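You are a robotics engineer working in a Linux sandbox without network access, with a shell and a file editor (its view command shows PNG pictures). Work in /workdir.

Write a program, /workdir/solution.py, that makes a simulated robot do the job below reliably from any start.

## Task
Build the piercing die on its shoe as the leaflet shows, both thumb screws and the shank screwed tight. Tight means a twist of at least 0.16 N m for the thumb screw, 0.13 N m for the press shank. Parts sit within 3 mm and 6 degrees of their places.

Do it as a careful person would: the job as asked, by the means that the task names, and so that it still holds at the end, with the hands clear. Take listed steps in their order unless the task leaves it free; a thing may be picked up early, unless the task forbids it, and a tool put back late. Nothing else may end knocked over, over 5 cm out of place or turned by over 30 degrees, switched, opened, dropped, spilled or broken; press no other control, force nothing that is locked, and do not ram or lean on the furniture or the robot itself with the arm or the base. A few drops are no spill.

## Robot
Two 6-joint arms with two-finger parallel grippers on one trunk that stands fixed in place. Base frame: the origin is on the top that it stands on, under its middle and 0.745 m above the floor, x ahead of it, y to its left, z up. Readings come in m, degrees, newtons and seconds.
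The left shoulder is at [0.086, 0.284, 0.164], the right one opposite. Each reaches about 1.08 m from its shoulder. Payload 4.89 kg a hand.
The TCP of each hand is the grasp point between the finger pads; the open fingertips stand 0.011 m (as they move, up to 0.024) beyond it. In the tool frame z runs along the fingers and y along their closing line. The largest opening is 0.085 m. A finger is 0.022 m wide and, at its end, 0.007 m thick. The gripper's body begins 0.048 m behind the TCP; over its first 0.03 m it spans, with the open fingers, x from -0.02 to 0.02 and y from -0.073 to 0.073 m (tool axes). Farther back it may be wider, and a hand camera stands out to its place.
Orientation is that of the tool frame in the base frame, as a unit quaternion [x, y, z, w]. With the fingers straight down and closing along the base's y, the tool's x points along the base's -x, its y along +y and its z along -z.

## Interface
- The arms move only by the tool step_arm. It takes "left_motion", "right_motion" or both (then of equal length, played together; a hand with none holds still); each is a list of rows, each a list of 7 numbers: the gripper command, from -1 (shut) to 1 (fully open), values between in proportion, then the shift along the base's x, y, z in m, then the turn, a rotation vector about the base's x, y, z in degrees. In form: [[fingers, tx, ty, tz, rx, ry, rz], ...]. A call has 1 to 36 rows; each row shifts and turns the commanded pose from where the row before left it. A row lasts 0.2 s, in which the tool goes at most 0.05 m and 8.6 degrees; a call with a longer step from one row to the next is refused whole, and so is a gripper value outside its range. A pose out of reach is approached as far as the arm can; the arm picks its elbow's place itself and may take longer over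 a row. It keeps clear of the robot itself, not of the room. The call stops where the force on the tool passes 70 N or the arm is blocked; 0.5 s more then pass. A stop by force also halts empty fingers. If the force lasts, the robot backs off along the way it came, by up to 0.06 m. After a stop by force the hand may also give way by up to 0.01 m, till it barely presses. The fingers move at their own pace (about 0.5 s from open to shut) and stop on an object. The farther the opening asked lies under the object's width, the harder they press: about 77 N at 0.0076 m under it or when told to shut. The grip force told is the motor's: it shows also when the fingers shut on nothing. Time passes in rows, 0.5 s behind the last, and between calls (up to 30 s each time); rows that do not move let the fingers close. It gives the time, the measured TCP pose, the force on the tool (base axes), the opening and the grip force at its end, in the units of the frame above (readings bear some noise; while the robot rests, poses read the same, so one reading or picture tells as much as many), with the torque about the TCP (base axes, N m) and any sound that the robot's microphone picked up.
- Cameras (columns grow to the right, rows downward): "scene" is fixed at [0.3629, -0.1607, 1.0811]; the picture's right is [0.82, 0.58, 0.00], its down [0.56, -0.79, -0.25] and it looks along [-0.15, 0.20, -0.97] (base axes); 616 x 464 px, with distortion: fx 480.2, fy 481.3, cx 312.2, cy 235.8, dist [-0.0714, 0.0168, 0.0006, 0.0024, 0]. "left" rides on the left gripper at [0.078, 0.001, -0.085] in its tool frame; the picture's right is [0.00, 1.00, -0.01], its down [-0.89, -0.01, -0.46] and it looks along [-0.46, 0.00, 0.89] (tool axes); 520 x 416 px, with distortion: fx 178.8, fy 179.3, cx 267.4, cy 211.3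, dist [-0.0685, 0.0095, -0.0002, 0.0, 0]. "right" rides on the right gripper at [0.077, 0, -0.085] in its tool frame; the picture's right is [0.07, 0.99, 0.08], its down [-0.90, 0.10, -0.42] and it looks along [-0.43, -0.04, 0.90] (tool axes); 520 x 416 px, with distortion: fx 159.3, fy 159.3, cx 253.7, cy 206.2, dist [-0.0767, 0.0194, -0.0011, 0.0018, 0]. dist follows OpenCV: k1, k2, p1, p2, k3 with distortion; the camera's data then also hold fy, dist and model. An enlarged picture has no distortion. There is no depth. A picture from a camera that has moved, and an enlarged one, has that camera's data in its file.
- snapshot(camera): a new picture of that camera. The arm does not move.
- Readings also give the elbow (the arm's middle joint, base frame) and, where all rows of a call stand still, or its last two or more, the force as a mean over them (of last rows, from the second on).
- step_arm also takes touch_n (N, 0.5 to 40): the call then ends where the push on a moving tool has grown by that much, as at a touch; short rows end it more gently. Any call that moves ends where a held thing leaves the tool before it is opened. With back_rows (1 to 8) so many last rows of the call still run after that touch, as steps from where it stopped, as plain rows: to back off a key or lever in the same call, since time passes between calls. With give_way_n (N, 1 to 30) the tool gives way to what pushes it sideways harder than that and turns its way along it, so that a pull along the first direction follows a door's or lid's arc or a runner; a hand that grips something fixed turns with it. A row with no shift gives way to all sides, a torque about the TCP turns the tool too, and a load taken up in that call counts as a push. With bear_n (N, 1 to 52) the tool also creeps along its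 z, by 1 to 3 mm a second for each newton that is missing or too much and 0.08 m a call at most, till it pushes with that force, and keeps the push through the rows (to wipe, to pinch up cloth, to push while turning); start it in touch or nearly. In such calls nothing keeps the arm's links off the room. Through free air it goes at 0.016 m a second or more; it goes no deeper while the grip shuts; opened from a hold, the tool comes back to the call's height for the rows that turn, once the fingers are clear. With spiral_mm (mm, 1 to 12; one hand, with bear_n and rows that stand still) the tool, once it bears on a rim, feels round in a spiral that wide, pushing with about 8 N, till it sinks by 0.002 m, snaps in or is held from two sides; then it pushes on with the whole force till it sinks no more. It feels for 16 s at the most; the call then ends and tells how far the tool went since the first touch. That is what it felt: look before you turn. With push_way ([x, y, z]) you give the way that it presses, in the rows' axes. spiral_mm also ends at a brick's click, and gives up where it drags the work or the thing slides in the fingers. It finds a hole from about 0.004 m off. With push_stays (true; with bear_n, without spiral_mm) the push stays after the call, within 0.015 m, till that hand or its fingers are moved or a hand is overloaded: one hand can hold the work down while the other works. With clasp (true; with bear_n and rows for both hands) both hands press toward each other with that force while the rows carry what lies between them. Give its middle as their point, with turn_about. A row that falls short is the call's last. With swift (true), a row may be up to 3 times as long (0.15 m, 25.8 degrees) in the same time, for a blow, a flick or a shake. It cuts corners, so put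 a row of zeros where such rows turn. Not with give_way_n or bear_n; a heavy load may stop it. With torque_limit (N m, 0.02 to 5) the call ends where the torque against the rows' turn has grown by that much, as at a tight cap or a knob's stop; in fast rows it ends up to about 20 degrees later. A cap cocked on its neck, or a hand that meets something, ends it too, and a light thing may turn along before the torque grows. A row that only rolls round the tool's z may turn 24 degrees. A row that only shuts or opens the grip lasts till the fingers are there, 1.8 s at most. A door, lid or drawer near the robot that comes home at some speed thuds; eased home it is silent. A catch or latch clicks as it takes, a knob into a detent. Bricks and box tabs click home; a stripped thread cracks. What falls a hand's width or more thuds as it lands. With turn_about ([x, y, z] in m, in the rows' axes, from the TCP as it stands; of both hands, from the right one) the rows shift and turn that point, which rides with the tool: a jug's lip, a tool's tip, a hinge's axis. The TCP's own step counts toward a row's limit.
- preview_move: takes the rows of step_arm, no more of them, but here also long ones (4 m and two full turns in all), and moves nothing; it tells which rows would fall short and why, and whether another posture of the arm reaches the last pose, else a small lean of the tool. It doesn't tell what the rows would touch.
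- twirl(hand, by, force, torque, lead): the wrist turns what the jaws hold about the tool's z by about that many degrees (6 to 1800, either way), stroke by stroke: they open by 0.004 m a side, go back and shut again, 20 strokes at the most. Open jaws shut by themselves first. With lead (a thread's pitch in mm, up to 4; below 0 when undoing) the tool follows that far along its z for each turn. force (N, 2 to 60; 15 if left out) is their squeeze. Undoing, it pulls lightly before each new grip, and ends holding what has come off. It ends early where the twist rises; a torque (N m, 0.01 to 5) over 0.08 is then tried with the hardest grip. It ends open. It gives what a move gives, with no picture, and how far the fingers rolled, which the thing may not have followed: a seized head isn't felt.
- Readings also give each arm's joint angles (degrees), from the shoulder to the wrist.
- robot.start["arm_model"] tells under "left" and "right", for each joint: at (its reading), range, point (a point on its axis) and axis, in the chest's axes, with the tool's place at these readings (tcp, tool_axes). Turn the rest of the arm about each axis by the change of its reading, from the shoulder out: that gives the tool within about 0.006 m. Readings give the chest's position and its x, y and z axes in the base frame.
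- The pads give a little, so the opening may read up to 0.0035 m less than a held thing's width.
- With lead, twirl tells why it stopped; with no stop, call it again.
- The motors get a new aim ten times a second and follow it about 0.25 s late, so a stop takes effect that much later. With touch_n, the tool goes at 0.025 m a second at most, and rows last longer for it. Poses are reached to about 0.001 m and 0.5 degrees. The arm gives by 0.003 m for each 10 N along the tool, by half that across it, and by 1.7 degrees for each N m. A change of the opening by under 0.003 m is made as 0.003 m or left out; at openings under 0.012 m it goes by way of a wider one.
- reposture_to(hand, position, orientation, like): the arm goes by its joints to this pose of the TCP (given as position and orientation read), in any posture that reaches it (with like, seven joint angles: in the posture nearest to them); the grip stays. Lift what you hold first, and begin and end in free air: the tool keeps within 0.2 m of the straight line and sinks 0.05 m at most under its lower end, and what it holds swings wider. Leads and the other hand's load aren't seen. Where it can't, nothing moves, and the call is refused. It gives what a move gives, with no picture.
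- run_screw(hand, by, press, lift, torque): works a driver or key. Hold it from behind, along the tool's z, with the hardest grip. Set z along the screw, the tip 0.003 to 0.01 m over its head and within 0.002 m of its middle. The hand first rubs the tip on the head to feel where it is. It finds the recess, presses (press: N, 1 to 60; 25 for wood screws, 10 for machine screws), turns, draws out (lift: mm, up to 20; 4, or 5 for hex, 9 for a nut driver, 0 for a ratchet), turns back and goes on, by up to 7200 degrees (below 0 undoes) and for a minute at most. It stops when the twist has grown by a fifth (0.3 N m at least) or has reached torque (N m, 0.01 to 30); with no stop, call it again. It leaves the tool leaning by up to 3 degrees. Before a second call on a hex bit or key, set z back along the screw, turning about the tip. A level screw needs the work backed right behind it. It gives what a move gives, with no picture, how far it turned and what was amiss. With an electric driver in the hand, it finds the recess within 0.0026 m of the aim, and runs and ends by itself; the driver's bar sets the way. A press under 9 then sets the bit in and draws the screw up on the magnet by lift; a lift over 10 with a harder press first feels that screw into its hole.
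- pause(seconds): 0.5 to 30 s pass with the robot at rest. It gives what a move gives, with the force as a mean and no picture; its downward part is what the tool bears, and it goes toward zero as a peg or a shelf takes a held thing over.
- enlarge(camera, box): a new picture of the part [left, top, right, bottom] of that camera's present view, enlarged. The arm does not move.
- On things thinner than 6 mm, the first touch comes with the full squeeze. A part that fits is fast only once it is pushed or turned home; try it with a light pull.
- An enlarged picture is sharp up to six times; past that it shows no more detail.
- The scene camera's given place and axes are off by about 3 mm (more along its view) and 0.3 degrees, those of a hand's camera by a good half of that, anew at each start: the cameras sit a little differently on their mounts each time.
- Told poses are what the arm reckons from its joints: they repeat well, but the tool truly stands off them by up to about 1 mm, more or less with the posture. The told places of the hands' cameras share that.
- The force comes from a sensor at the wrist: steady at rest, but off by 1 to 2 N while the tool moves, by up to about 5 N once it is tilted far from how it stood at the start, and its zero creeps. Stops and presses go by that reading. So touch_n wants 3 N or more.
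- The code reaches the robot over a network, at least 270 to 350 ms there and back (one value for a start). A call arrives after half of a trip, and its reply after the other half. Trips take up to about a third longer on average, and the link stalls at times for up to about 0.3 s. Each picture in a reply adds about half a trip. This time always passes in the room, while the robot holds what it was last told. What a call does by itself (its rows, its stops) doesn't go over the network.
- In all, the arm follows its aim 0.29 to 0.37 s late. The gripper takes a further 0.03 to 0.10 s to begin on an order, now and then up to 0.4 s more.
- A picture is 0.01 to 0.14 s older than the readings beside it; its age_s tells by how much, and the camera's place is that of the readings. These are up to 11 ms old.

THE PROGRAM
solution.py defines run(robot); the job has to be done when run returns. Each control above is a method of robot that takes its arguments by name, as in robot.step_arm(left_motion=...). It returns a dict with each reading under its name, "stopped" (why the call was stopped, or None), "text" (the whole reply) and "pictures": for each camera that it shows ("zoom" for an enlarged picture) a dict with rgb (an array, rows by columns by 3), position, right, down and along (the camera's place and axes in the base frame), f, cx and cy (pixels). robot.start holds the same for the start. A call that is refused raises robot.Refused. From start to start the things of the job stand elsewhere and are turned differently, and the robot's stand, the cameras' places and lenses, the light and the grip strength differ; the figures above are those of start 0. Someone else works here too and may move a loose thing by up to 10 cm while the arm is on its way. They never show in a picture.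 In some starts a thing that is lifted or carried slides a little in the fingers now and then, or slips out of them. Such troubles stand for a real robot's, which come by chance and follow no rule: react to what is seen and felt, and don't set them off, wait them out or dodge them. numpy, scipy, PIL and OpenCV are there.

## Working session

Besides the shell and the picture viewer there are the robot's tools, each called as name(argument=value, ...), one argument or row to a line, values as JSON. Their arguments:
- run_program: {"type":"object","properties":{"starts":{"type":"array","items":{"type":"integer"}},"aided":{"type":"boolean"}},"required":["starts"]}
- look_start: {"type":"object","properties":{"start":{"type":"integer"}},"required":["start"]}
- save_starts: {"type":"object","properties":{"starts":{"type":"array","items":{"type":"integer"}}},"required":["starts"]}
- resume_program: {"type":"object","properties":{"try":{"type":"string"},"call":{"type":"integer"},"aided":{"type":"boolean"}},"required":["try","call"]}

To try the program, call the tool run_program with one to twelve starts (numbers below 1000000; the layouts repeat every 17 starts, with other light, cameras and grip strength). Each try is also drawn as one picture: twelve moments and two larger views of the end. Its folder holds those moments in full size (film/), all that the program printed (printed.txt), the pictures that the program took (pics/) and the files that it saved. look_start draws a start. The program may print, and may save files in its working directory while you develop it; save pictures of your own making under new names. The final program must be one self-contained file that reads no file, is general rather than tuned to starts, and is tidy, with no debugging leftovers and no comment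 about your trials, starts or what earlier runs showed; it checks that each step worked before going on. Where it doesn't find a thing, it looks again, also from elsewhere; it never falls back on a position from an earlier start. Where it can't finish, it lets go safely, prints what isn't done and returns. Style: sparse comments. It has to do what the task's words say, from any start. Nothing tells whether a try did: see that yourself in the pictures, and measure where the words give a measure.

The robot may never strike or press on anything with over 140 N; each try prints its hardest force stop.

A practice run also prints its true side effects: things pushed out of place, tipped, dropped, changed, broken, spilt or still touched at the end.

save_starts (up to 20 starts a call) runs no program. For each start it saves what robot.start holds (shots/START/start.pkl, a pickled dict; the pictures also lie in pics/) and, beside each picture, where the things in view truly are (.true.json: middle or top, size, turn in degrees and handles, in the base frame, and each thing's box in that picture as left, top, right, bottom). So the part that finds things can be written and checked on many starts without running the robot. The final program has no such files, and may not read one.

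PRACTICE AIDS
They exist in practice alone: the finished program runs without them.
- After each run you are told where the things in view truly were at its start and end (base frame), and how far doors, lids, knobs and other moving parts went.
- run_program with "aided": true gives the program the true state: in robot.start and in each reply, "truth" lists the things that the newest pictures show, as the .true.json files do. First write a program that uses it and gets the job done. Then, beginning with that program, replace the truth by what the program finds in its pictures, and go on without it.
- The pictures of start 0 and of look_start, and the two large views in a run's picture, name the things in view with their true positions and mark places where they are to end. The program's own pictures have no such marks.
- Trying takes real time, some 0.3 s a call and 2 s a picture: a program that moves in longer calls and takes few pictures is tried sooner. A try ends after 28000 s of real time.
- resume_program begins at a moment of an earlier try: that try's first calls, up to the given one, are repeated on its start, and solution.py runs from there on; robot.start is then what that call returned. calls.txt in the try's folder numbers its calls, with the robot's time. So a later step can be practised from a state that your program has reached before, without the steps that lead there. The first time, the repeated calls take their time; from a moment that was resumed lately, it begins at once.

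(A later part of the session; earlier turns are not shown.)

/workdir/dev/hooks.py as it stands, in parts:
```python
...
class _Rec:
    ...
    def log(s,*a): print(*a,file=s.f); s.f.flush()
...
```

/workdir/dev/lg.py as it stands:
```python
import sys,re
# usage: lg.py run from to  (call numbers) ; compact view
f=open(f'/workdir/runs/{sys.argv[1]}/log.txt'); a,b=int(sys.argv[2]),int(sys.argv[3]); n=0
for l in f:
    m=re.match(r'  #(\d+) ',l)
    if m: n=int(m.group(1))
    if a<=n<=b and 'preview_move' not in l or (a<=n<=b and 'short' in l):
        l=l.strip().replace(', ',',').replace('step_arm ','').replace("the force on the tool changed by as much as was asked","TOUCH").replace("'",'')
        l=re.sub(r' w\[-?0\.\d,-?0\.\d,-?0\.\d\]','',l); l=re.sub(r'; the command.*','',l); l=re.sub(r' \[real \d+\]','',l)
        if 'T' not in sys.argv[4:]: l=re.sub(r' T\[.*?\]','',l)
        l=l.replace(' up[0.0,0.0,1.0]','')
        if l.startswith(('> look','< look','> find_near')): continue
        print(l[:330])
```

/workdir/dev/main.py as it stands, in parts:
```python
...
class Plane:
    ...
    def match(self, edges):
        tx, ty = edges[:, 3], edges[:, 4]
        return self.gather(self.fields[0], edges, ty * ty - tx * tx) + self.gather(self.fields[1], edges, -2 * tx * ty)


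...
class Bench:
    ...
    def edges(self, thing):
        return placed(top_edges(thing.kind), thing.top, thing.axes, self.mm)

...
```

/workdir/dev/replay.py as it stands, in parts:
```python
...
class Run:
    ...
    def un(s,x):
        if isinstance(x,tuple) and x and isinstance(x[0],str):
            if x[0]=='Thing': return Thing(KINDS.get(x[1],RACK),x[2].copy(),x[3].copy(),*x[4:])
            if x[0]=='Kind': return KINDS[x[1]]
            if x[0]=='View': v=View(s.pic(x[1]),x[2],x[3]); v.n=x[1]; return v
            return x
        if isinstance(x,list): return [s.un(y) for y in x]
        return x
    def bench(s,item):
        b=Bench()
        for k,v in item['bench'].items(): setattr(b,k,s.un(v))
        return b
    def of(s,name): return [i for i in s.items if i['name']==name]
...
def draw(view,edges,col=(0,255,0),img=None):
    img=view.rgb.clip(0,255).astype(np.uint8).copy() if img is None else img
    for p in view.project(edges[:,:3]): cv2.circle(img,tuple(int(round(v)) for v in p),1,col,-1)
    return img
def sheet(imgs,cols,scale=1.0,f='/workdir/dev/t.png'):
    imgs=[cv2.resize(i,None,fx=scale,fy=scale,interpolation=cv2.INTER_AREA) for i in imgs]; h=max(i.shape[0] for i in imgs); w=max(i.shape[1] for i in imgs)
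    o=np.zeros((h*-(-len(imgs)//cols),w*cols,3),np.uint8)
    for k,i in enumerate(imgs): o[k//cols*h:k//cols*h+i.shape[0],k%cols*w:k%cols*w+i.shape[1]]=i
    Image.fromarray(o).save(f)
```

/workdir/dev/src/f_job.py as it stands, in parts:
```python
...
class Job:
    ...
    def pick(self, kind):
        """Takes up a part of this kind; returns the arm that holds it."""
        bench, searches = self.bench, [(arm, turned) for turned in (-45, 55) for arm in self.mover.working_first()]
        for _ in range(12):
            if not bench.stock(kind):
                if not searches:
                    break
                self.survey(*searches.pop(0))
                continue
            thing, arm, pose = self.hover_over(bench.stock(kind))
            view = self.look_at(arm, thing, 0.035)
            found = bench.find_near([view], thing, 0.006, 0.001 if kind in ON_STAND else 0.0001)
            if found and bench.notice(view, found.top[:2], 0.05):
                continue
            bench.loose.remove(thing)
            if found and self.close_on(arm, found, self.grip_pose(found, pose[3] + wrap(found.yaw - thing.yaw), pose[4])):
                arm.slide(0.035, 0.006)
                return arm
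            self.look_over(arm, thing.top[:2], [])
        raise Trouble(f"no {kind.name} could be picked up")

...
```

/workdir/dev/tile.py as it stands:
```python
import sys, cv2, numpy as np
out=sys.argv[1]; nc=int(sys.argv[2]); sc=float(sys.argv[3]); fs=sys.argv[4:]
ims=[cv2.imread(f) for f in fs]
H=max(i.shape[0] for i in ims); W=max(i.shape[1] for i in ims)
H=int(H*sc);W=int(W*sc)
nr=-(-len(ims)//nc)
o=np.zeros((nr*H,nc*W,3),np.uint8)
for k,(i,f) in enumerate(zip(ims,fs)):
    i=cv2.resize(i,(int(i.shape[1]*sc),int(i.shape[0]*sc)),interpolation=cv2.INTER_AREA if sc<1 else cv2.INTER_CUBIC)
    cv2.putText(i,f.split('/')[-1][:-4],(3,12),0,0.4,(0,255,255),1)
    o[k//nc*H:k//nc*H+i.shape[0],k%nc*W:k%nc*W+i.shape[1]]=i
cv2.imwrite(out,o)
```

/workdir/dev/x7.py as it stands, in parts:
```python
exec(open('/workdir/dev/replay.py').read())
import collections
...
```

```bash
cd /workdir
grep -n "SLID" runs/015_start3[23]/log.txt; n=$(grep -n "> insert" runs/015_start32/log.txt | tail -1 | cut -d: -f1); sed -n "$n,\$p" runs/015_start32/log.txt | grep -o "#[0-9]*" | head -1; python3 dev/lg.py 015_start32 538 580 | grep -v "^File\|^\^\|^~\|TRUTH guide\|TRUTH die\|TRUTH sp\|TRUTH pier" | cut -c1-250 | head -60
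```

```text
runs/015_start32/log.txt:1162:SLID <thumb screw [0.2, 0.0, 12.8] yaw180.0 up[-0.007, -0.0, -1.0]> -> <thumb screw [1.3, 0.0, 15.2] yaw180.0 up[0.025, 0.0, -1.0]>
runs/015_start33/log.txt:1047:SLID <thumb screw [-0.0, -0.0, 11.6] yaw180.0 up[0.003, 0.0, -1.0]> -> <thumb screw [0.1, -0.0, 11.8] yaw180.0 up[-0.047, 0.0, -0.999]>
#540
#538 r n2 g14.4 d[0.0,0.0,0.0]  -> t1219 p[296.0,334.5,57.6] y73 lean[0.1,0.4] F[0.4,0.1,-0.3] o23.0/62
< close_on True
#539 r n6 g14.4 d[0.0,0.0,35.0]  -> t1221 p[295.6,334.4,92.3] y73 lean[0.1,0.4] F[0.4,0.0,-1.0] o23.0/62
< pick right
> insert right seat(thumb screw 46.3 0)
#541 r n12 g14.4 d[-135.8,-272.4,111.8] w[0.0,0.0,-10.5]  -> t1225 p[160.0,62.0,203.6] y62 lean[0.0,0.2] F[0.6,-0.4,-0.6] o23.0/62
#542 enlarge  {camera: right,box: [209,172,324,265]} ->  PIC67
> find_held PIC67 tool <thumb screw [0.2,0.0,12.8] yaw180.0 up[-0.007,-0.0,-1.0]> 0.15
< find_held <thumb screw [0.2,0.0,12.8] yaw180.0 up[-0.007,-0.0,-1.0]>
#543 r n2 g14.4 d[-0.2,-0.0,-26.0]  -> t1227 p[159.8,62.4,177.9] y63 lean[-0.0,0.3] F[0.3,0.2,-0.9] o23.0/63
#544 r n14 g14.4 d[0.0,0.0,-26.1] {touch_n: 7} -> t1230 p[160.6,62.4,159.0] y62 lean[0.7,0.4] F[-0.3,0.7,0.8] o23.0/60 stopped in row 13 (right hand): TOUCH
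TRUTH punch plate [0.158,0.015,0.1] yaw 87.0 tilt 1 [0.095,0.105]
TRUTH top plate [0.158,0.015,0.112] yaw 88.0 tilt 1 [0.105,0.119]
#545 r n8 g14.4 d[-0.0,0.1,0.0] {bear_n: 12,push_way: [0,0,-1]} -> t1233 p[160.8,62.5,158.9] y62 lean[0.7,0.3] F[-0.6,-2.3,12.0] o23.0/60
TRUTH stripper plate [0.159,0.015,0.053] yaw -94.0 tilt 1 [0.049,0.057]
#546 r n4 g14.4 d[0.0,0.0,-7.1] {touch_n: 7} -> t1234 p[160.3,62.6,158.9] y62 lean[0.9,0.4] F[-0.1,0.3,1.0] o23.0/61 stopped in row 4 (right hand): TOUCH
TRUTH punch plate [0.158,0.015,0.1] yaw 87.0 tilt 0 [0.095,0.105]
#547 r n8 g14.4 d[-0.0,0.0,0.0] {bear_n: 12,push_way: [0,0,-1]} -> t1237 p[160.5,62.6,158.8] y62 lean[0.8,0.4] F[-0.1,-0.4,11.9] o23.0/60
#548 r n4 g14.4 d[0.0,0.0,-7.0] {touch_n: 7} -> t1239 p[160.4,62.6,158.9] y62 lean[0.9,0.3] F[-0.7,0.4,0.3] o23.0/60 stopped in row 4 (right hand): TOUCH
#549 r n8 g14.4 d[0.0,0.0,0.0] {bear_n: 12,push_way: [0,0,-1],spiral_mm: 3} -> t1256 p[165.2,60.4,159.0] y62 lean[0.6,0.8] F[0.6,5.0,5.7] o23.0/60 the right tool went since the first touch: [0.0045,-0.0021,0.0]
TRUTH punch plate [0.162,0.013,0.1] yaw 86.0 tilt 0 [0.095,0.105]
TRUTH top plate [0.162,0.014,0.112] yaw 87.0 tilt 0 [0.105,0.119]
#550 r n4 g14.4 d[0.0,0.0,-7.2] {touch_n: 7} -> t1258 p[165.1,60.1,159.0] y62 lean[0.6,0.8] F[-0.5,4.2,-0.7] o23.0/61 stopped in row 3 (right hand): TOUCH
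TRUTH top plate [0.162,0.013,0.112] yaw 87.0 tilt 0 [0.105,0.119]
#551 r n8 g14.4 d[0.0,0.0,0.0] {bear_n: 12,push_way: [0,0,-1],spiral_mm: 6} -> t1275 p[160.9,60.7,158.9] y61 lean[0.1,0.6] F[-2.1,0.2,9.7] o23.0/61 the right tool went since the first touch: [-0.004,0.0005,0.0001]
TRUTH punch plate [0.158,0.014,0.1] yaw 87.0 tilt 0 [0.095,0.105]
TRUTH top plate [0.158,0.014,0.112] yaw 88.0 tilt 0 [0.105,0.119]
#552 r n4 g14.4 d[0.0,0.0,39.7]  -> t1277 p[161.4,60.2,195.0] y61 lean[0.2,0.5] F[-0.2,-0.2,-0.8] o23.0/60
TRUTH punch plate [0.158,0.013,0.1] yaw 87.0 tilt 0 [0.095,0.105]
#553 r n1 g14.4 d[0.0,0.0,3.6]  -> t1278 p[161.6,60.2,198.8] y61 lean[0.2,0.5] F[0.1,0.1,-0.9] o23.0/60
#554 enlarge  {camera: right,box: [209,172,324,265]} ->  PIC68
> find_held PIC68 tool <thumb screw [0.2,0.0,12.8] yaw180.0 up[-0.007,-0.0,-1.0]> 0.05
< find_held <thumb screw [0.2,0.0,12.8] yaw180.0 up[-0.007,-0.0,-1.0]>
#555 r n2 g14.4 d[-1.8,1.8,-21.2] w[-0.2,0.0,1.5]  -> t1280 p[159.4,61.4,177.2] y63 lean[0.1,0.5] F[-0.2,0.2,-0.9] o23.0/60
#556 r n2 g14.4 d[0.3,0.3,0.3]  -> t1282 p[160.4,61.9,177.1] y63 lean[0.1,0.5] F[0.2,0.3,-1.0] o23.0/60
#557 r n2 g14.4 d[-0.4,-0.0,0.4]  -> t1283 p[159.5,62.7,178.1] y63 lean[0.1,0.5] F[0.3,0.2,-0.8] o23.0/60
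#558 r n2 g14.4 d[0.3,-0.6,-0.3]  -> t1284 p[159.6,61.7,177.3] y63 lean[0.1,0.5] F[0.6,0.3,-0.8] o23.0/61
#559 r n13 g14.4 d[0.0,0.0,-25.5] {touch_n: 7} -> t1287 p[159.8,61.2,170.2] y63 lean[0.3,0.2] F[0.4,-0.3,-1.1] o23.0/60 stopped in row 7 (right hand): TOUCH
#560 r n8 g14.4 d[0.1,-0.0,0.0] {bear_n: 12,push_way: [0,0,-1]} -> t1289 p[160.5,61.7,160.5] y63 lean[0.4,0.1] F[0.9,-5.5,13.1] o22.7/58
#561 r n5 g14.4 d[0.0,0.0,-8.7] {touch_n: 7} -> t1291 p[160.6,61.8,160.5] y63 lean[0.3,0.2] F[0.8,0.1,0.8] o22.7/58 stopped in row 4 (right hand): TOUCH
#562 r n8 g14.4 d[0.1,0.0,0.0] {bear_n: 12,push_way: [0,0,-1]} -> t1293 p[160.7,61.9,160.5] y63 lean[0.3,0.2] F[-0.7,-2.8,12.5] o22.7/58
#563 r n5 g14.4 d[0.0,0.0,-8.7] {touch_n: 7} -> t1295 p[160.6,61.9,160.5] y63 lean[0.3,0.2] F[0.3,0.4,0.4] o22.7/58 stopped in row 4 (right hand): TOUCH
#564 r n8 g14.4 d[0.0,0.0,0.0] {bear_n: 12,push_way: [0,0,-1],spiral_mm: 3} -> t1313 p[159.8,62.1,160.5] y63 lean[0.7,0.3] F[4.3,-2.9,9.3] o22.7/58 the right tool went since the first touch: [-0.0008,0.0003,0.0001]
TRUTH stripper plate [0.159,0.016,0.053] yaw -94.0 tilt 1 [0.049,0.057]
#565 r n5 g14.4 d[0.0,0.0,-8.7] {touch_n: 7} -> t1314 p[159.7,62.2,160.5] y63 lean[0.4,0.4] F[3.7,0.1,-0.1] o22.7/58 stopped in row 4 (right hand): TOUCH
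TRUTH stripper plate [0.159,0.016,0.053] yaw -94.0 tilt 0 [0.049,0.057]
#566 r n8 g14.4 d[0.0,0.0,0.0] {bear_n: 12,push_way: [0,0,-1],spiral_mm: 6} -> t1322 p[163.1,59.4,160.6] y62 lean[0.3,1.0] F[0.6,0.3,0.6] o22.7/58 the right tool went since the first touch: [0.0037,-0.0028,0.0] | stopped in row 8 (right hand): it san
TRUTH stripper plate [0.159,0.014,0.053] yaw -94.0 tilt 0 [0.049,0.057]
TRUTH punch plate [0.159,0.012,0.1] yaw 85.0 tilt 0 [0.095,0.105]
TRUTH top plate [0.159,0.013,0.112] yaw 86.0 tilt 0 [0.105,0.119]
#567 r n4 g14.4 d[0.0,0.0,38.0]  -> t1324 p[163.1,59.0,198.7] y62 lean[0.3,1.1] F[0.0,0.3,-1.1] o22.7/59
TRUTH punch plate [0.16,0.013,0.1] yaw 85.0 tilt 0 [0.095,0.105]
#568 enlarge  {camera: right,box: [209,172,324,265]} ->  PIC69
> find_held PIC69 tool <thumb screw [0.2,0.0,12.8] yaw180.0 up[-0.007,-0.0,-1.0]> -1
< find_held <thumb screw [1.3,0.0,15.2] yaw180.0 up[0.025,0.0,-1.0]>
SLID <thumb screw [0.2,0.0,12.8] yaw180.0 up[-0.007,-0.0,-1.0]> -> <thumb screw [1.3,0.0,15.2] yaw180.0 up[0.025,0.0,-1.0]>
#569 r n2 g14.4 d[-2.5,4.4,-18.6] w[-2.4,0.9,0.5]  -> t1326 p[160.5,63.1,179.7] y63 lean[-0.7,-1.2] F[0.6,0.3,-0.6] o22.7/58
#570 r n13 g14.4 d[0.0,0.0,-25.5] {touch_n: 7} -> t1328 p[161.1,64.1,174.4] y63 lean[-0.7,-1.1] F[0.1,0.6,0.1] o22.7/58 stopped in row 6 (right hand): TOUCH
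#571 r n8 g14.4 d[0.0,0.1,0.0] {bear_n: 12,push_way: [0,0,-1]} -> t1331 p[160.8,63.9,174.4] y63 lean[-0.6,-1.0] F[0.2,-0.5,12.0] o22.7/58
#572 r n11 g14.4 d[0.0,0.0,-20.2] {touch_n: 7} -> t1332 p[161.0,64.2,174.4] y63 lean[-0.7,-1.1] F[-0.1,0.7,0.9] o22.7/59 stopped in row 3 (right hand): TOUCH
```

```bash
cd /workdir; grep -n "enlarge" runs/015_start30/log.txt | sed -n 14,18p | cut -c1-100; ls runs/015_start30/pics/*zoom.png | sed -n 17p; python3 dev/tile.py dev/t.png 2 1 shots/13/pics/000_scene.png $(ls runs/015_start30/pics/*zoom.png | sed -n 17p)
```

```text
106:  #68 enlarge  {'camera': 'left', 'box': [131, 49, 381, 249]} ->  PIC14 
112:  #71 enlarge  {'camera': 'left', 'box': [131, 37, 399, 251]} ->  PIC15 
122:  #77 enlarge  {'camera': 'left', 'box': [131, 37, 399, 252]} ->  PIC16 
132:  #83 enlarge  {'camera': 'left', 'box': [130, 35, 399, 251]} ->  PIC17 
142:  #86 enlarge  {'camera': 'left', 'box': [201, 180, 311, 268]} ->  PIC18 
runs/015_start30/pics/107_zoom.png
```

View /workdir/dev/t.png

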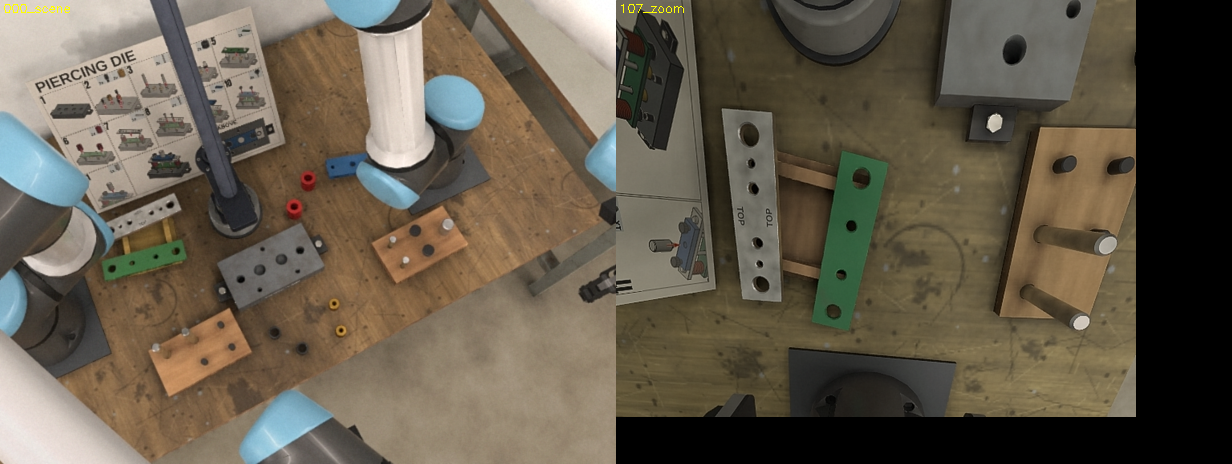

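```bash
cd /workdir; for s in 22 29 31 32 33 34 35 36; do echo "== $s"; grep "< deck" runs/015_start$s/log.txt | sed 's/< deck <//; s/ up.*//; s/, -*0.0\]/]/; s/ plate//' | tr '\n' ' '; echo; grep "< insert\|< touch_top" runs/015_start$s/log.txt | awk '{printf "%s%.1f ", substr($2,1,1), $3*1000}'; echo; grep -c twirl runs/015_start$s/log.txt; done
```

```text
== 22
punch [-0.0, -0.7] yaw0.2 punch [0.0, -0.6] yaw0.2 punch [-0.4, -0.3] yaw0.0 top [0.3, -0.8] yaw0.6 top [-0.6, 1.0] yaw-0.4 top [-1.1, -0.9] yaw1.2 top [-1.9, -0.1] yaw0.9 top [-0.3, -0.2] yaw-0.3 
i9.4 t-0.3 i10.0 t-0.1 i-0.3 i-0.0 i-0.4 i0.1 i0.0 i4.0 i3.5 i4.5 t-0.2 i0.1 i0.1 i-0.2 i4.2 t-0.5 i4.2 t-0.1 i-0.3 i5.1 t-0.0 i5.4 t-0.2 i8.1 t0.2 
36
== 29
punch [-0.2, -0.2] yaw-0.1 punch [-0.6, 0.1] yaw-0.3 punch [-1.4, -0.3] yaw-0.2 top [-2.0, -0.1] yaw-0.3 top [-2.1, 1.3] yaw-1.5 top [-1.8, -0.1] yaw-2.1 top [-1.4, -0.3] yaw-3.0 top [-2.3, -0.0] yaw-0.8 top [-2.3, -0.0] yaw-0.8 
i7.6 t-0.1 i7.4 t-0.0 i-0.9 i-0.6 i-0.6 i-0.0 i0.1 i2.0 i4.6 i3.6 t-0.2 i0.0 i-0.1 i-0.5 i4.9 t-0.5 i5.1 t-0.5 i-1.0 i3.8 t-0.5 i3.6 t-0.3 i6.4 t-0.1 
23
== 31
punch [-0.4, -0.6] yaw-0.1 punch [-0.3, -0.8] yaw-0.0 punch [-0.7, -0.6] yaw0.1 top [0.4, -0.7] yaw-0.0 top [-0.5, 1.2] yaw0.2 top [-0.6, -0.0] yaw-0.1 top [-3.2, 0.1] yaw-1.4 top [-3.2, 0.1] yaw-1.4 
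i9.5 t-0.2 i7.2 t-0.2 i-0.7 i-0.4 i-0.7 i-0.1 i-0.0 i3.3 i3.3 i5.8 t-0.4 i-0.4 i-0.2 i-0.3 i5.4 t-0.3 i2.8 t-0.4 i0.1 i5.3 t-0.6 i5.1 t-0.4 i7.2 t-0.5 
38
== 32
punch [-1.1, -0.4] yaw-0.0 punch [-0.9, -0.9] yaw0.1 punch [-0.7, -1.0] yaw0.1 top [-1.6, -1.2] yaw-0.4 top [-0.5, 1.2] yaw2.2 
i5.7 t-0.2 i5.5 t-0.2 i-0.7 i-0.9 i-1.0 i-0.4 i-0.2 i4.8 i4.9 i4.9 t0.1 i0.4 i0.6 i1.1 i5.0 t0.3 i2.9 t-0.3 i-0.2 i6.5 t0.4 
12
== 33
punch [0.6, -0.5] yaw0.1 punch [0.7, -0.5] yaw0.1 punch [1.1, -0.6] yaw0.1 top [0.6, -0.9] yaw-0.1 top [0.5, 0.2] yaw0.1 top [0.7, 1.3] yaw-1.9 top [0.0, 0.0] yaw-3.3 top [-2.6, -0.3] yaw-0.8 top [-1.8, -0.0] yaw-0.2 top [-1.6, -0.3] yaw-0.6 
i7.4 t-0.2 i5.7 t-0.3 i-0.7 i-0.6 i-0.6 i-0.0 i-0.1 i4.0 i4.5 i4.8 t0.1 i0.0 i0.1 i0.0 i5.5 t-0.3 i2.1 t-0.5 i-0.3 i4.6 t-0.1 i3.3 t-0.0 i8.1 t0.3 
29
== 34
punch [-0.2, 0.2] yaw-0.2 punch [0.6, -0.2] yaw-0.0 punch [1.0, -0.2] yaw-0.1 top [1.7, -0.7] yaw-0.2 top [0.8, -0.4] yaw-0.5 top [-0.2, -0.5] yaw0.1 top [-1.9, 1.1] yaw-0.0 top [-0.5, 0.5] yaw-0.3 
i6.8 t-0.2 i7.0 t-0.1 i-0.7 i-0.6 i-0.6 i-0.1 i-0.1 i4.7 i5.3 i3.9 t0.1 i0.2 i0.5 i-0.2 i4.3 t0.4 i4.4 t0.3 i-0.4 i4.0 t0.4 i5.8 t0.5 i7.1 t0.4 
28
== 35
punch [-0.0, -0.5] yaw-0.5 punch [-0.8, -0.3] yaw-0.7 punch [-1.6, 0.0] yaw-0.6 top [-0.2, -0.3] yaw-0.8 top [0.2, 0.8] yaw-0.4 top [-0.6, -0.2] yaw-0.8 top [-1.6, 0.6] yaw-2.7 top [-0.0, 0.6] yaw-0.4 
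i8.2 t-0.3 i9.4 t-0.4 i-0.2 i-0.6 i-0.4 i-0.1 i0.2 i4.8 i3.4 i-0.1 i-0.6 i-0.2 i-1.2 i3.4 t-0.6 i3.8 t-0.5 i-1.8 i3.4 t-0.3 i3.8 t-0.2 i7.1 t-0.1 
33
== 36
punch [0.4, -0.1] yaw-0.0 punch [-0.3, 0.2] yaw-0.2 punch [-0.6, 0.2] yaw-0.2 top [0.0, -0.7] yaw-0.4 top [0.2, 0.2] yaw1.2 top [0.2, -2.2] yaw1.2 top [0.2, -2.2] yaw1.2 top [0.2, -2.2] yaw1.2 
i7.3 t-0.3 i9.1 t-0.2 i-1.0 i-1.1 i-1.0 i-0.4 i-0.4 i2.9 i3.2 i-0.8 i-0.1 i0.1 i-0.1 i2.6 t-0.3 i4.1 t-0.3 i-0.9 i4.8 t-0.0 i4.4 t-0.4 i5.5 t-0.4 
27
```

```bash
cd /workdir; grep "twirl\|< tighten" runs/015_start31/log.txt | sed "s/{'hand.*-> //; s/ F\[.*\] o/ o/; s/the twist at the wrist rose to//; s/fingers rolled://" | cut -c1-170; cat > dev/pl.py <<'E'
import sys,re,glob
# per insertion: number of bears / spirals / retries
for p in sys.argv[1:]:
  for f in sorted(glob.glob(f'/workdir/runs/{p}*/log.txt')):
    out=[];cur=None
    for l in open(f):
        m=re.match(r'> insert (\w+) seat\((.*?) (\S+) (\S+)\)',l)
        if m: cur=[m[2].split()[-1 if 'plate' not in m[2] else 0][:4],m[1][0],'']; continue
        if cur and l.startswith(('< insert','! insert')):
            if cur[2].strip('v'): out.append('%s/%s:%s'%tuple(cur))
            cur=None
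        if cur:
            if 'spiral_mm' in l: cur[2]+='S'
            elif 'bear_n' in l: cur[2]+='b'
            elif 'enlarge' in l: cur[2]+='v'
    print(f.split('/')[-2],' '.join(out))
E
python3 dev/pl.py 015
```

```text
  #451 twirl  t900 p[155.3, -31.7, 151.5] y16 lean[-0.1, 0.1] o32.8/0  190.0 | strokes: 2
  #453 twirl  t914 p[155.1, -31.7, 150.8] y17 lean[0.1, 0.1] o32.5/0  190.0 | strokes: 2
  #455 twirl  t929 p[155.2, -31.4, 149.8] y17 lean[-0.1, 0.1] o32.8/0  190.0 | strokes: 2
  #457 twirl  t944 p[155.1, -32.0, 148.9] y17 lean[-0.2, 0.3] o32.5/0  190.0 | strokes: 2
  #459 twirl  t958 p[155.0, -31.5, 148.2] y17 lean[-0.2, 0.3] o32.8/0  190.0 | strokes: 2
  #461 twirl  t973 p[154.0, -30.4, 147.5] y17 lean[-0.0, 0.1] o32.5/0  190.0 | strokes: 2
  #465 twirl  t990 p[153.9, -31.2, 147.9] y17 lean[0.3, 0.2] o32.8/0  190.0 | strokes: 2
  #468 twirl  t1006 p[154.8, -31.1, 147.8] y17 lean[0.0, -0.1] o32.5/0  190.0 | strokes: 2
  #472 twirl  t1023 p[155.3, -31.0, 146.9] y17 lean[-0.0, 0.1] o32.8/0  190.0 | strokes: 2
  #474 twirl  t1038 p[155.6, -31.2, 145.9] y16 lean[0.1, 0.4] o32.8/0  190.0 | strokes: 2
  #479 twirl  t1056 p[155.7, -31.6, 145.1] y17 lean[0.0, -0.2] o32.8/0  190.0 | strokes: 2
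  #482 twirl  t1079 p[154.1, -30.2, 145.9] y144 lean[-0.0, -0.5] o32.8/0  111.0 | strokes: 3 | stopped:  the torque asked for
  #486 twirl  t1096 p[155.2, -31.1, 146.8] y-161 lean[-0.2, -0.3] o32.8/0  1.0 | strokes: 2 | stopped:  the torque asked for
< tighten True
  #516 twirl  t1157 p[150.0, 56.8, 151.5] y43 lean[-0.0, 0.1] o32.8/0  170.0 | strokes: 2
  #523 twirl  t1178 p[151.0, 56.9, 151.2] y43 lean[-0.1, -0.0] o32.5/0  170.0 | strokes: 2
  #525 twirl  t1193 p[150.2, 56.1, 150.6] y43 lean[0.0, -0.1] o32.8/0  170.0 | strokes: 2
  #528 twirl  t1208 p[150.4, 56.8, 150.4] y43 lean[-0.1, 0.1] o32.5/0  170.0 | strokes: 2
  #531 twirl  t1224 p[150.7, 56.6, 150.3] y43 lean[0.0, 0.0] o32.8/0  170.0 | strokes: 2
  #533 twirl  t1238 p[150.0, 56.4, 149.9] y43 lean[-0.0, 0.1] o32.8/0  170.0 | strokes: 2
  #536 twirl  t1254 p[149.8, 56.3, 149.6] y43 lean[0.2, 0.2] o32.5/0  170.0 | strokes: 2
  #539 twirl  t1269 p[149.6, 56.4, 149.4] y43 lean[0.0, -0.1] o32.8/0  170.0 | strokes: 2
  #546 twirl  t1290 p[150.4, 57.5, 148.7] y43 lean[-0.2, 0.2] o32.5/0  170.0 | strokes: 2
  #553 twirl  t1310 p[151.5, 57.5, 148.3] y43 lean[0.0, 0.0] o32.8/0  170.0 | strokes: 2
  #556 twirl  t1326 p[150.1, 56.9, 147.9] y43 lean[0.2, -0.4] o32.5/0  170.0 | strokes: 2
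  #558 twirl  t1341 p[150.3, 56.1, 148.0] y43 lean[0.1, -0.2] o32.8/0  170.0 | strokes: 2
  #561 twirl  t1363 p[150.7, 57.5, 147.3] y105 lean[0.1, -0.1] o31.9/0  125.0 | strokes: 3 | stopped:  the torque asked for
  #564 twirl  t1381 p[152.4, 57.1, 147.9] y-156 lean[-0.1, 0.4] o32.8/0  1.0 | strokes: 2 | stopped:  the torque asked for
< tighten True
  #602 twirl  t1459 p[152.7, 12.1, 167.6] y40 lean[-0.1, 0.2] o35.6/0  170.0 | strokes: 2
  #606 twirl  t1476 p[152.1, 12.2, 166.5] y40 lean[-0.1, -0.0] o35.6/0  170.0 | strokes: 2
  #610 twirl  t1493 p[152.7, 12.5, 165.2] y40 lean[0.2, -0.4] o35.6/0  170.0 | strokes: 2
  #613 twirl  t1508 p[153.6, 12.0, 165.0] y40 lean[-0.3, 0.2] o35.6/0  170.0 | strokes: 2
  #615 twirl  t1523 p[152.4, 12.7, 163.7] y40 lean[0.2, 0.2] o35.6/0  170.0 | strokes: 2
  #618 twirl  t1538 p[152.8, 12.3, 163.5] y40 lean[0.4, 0.3] o35.6/0  170.0 | strokes: 2
  #622 twirl  t1556 p[153.8, 12.0, 162.5] y40 lean[0.2, 0.4] o35.6/0  170.0 | strokes: 2
  #626 twirl  t1572 p[154.3, 12.2, 161.7] y40 lean[0.2, 0.2] o35.6/0  170.0 | strokes: 2
  #630 twirl  t1590 p[153.5, 12.2, 161.2] y40 lean[0.1, -0.1] o35.6/0  170.0 | strokes: 2
  #633 twirl  t1612 p[152.8, 12.1, 160.5] y134 lean[0.1, -0.2] o35.6/0  131.0 | strokes: 3 | stopped:  the torque asked for
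  #637 twirl  t1629 p[152.8, 12.3, 161.9] y-154 lean[0.2, 0.1] o35.6/0  1.0 | strokes: 2 | stopped:  the torque asked for
< tighten True
015_start22 
015_start27 
015_start29 pin/l:vb
015_start30 pin/l:vb pin/l:vb
015_start31 butt/l:vb pin/l:vb pin/l:vb
015_start32 pin/r:vb punc/r:vb scre/r:vbbSSvbbSSvbbSS
015_start33 punc/r:vb scre/r:vbbS shan/r:vbbS
015_start34 pin/r:vb pin/r:vb
015_start35 pin/r:vb stri/l:vb
015_start36 pin/l:vb pin/l:vb pin/l:vb stri/l:vb
```

```bash
cd /workdir; cat > /tmp/v.py <<'E'
exec(open('/workdir/dev/replay.py').read())
ims=[]
for name,idx in (('015_start29',(3,4,7)),('015_start31',(3,5,6)),('015_start36',(4,6,7))):
    R=Run(name); F=[i for i in R.of('find_near') if i['args'][1][1] in('top plate','punch plate') and i['args'][2]==0.005]
    for k in idx:
        it=F[k]; b=R.bench(it); v=R.un(it['args'])[0][0]; r=R.un(it['result'])
        ims.append(draw(v,b.edges(r or R.un(it['args'])[1]),(0,255,0) if r else (255,0,0)))
sheet(ims,3,0.8)
E
python3 /tmp/v.py
```

```text
(no output)
```

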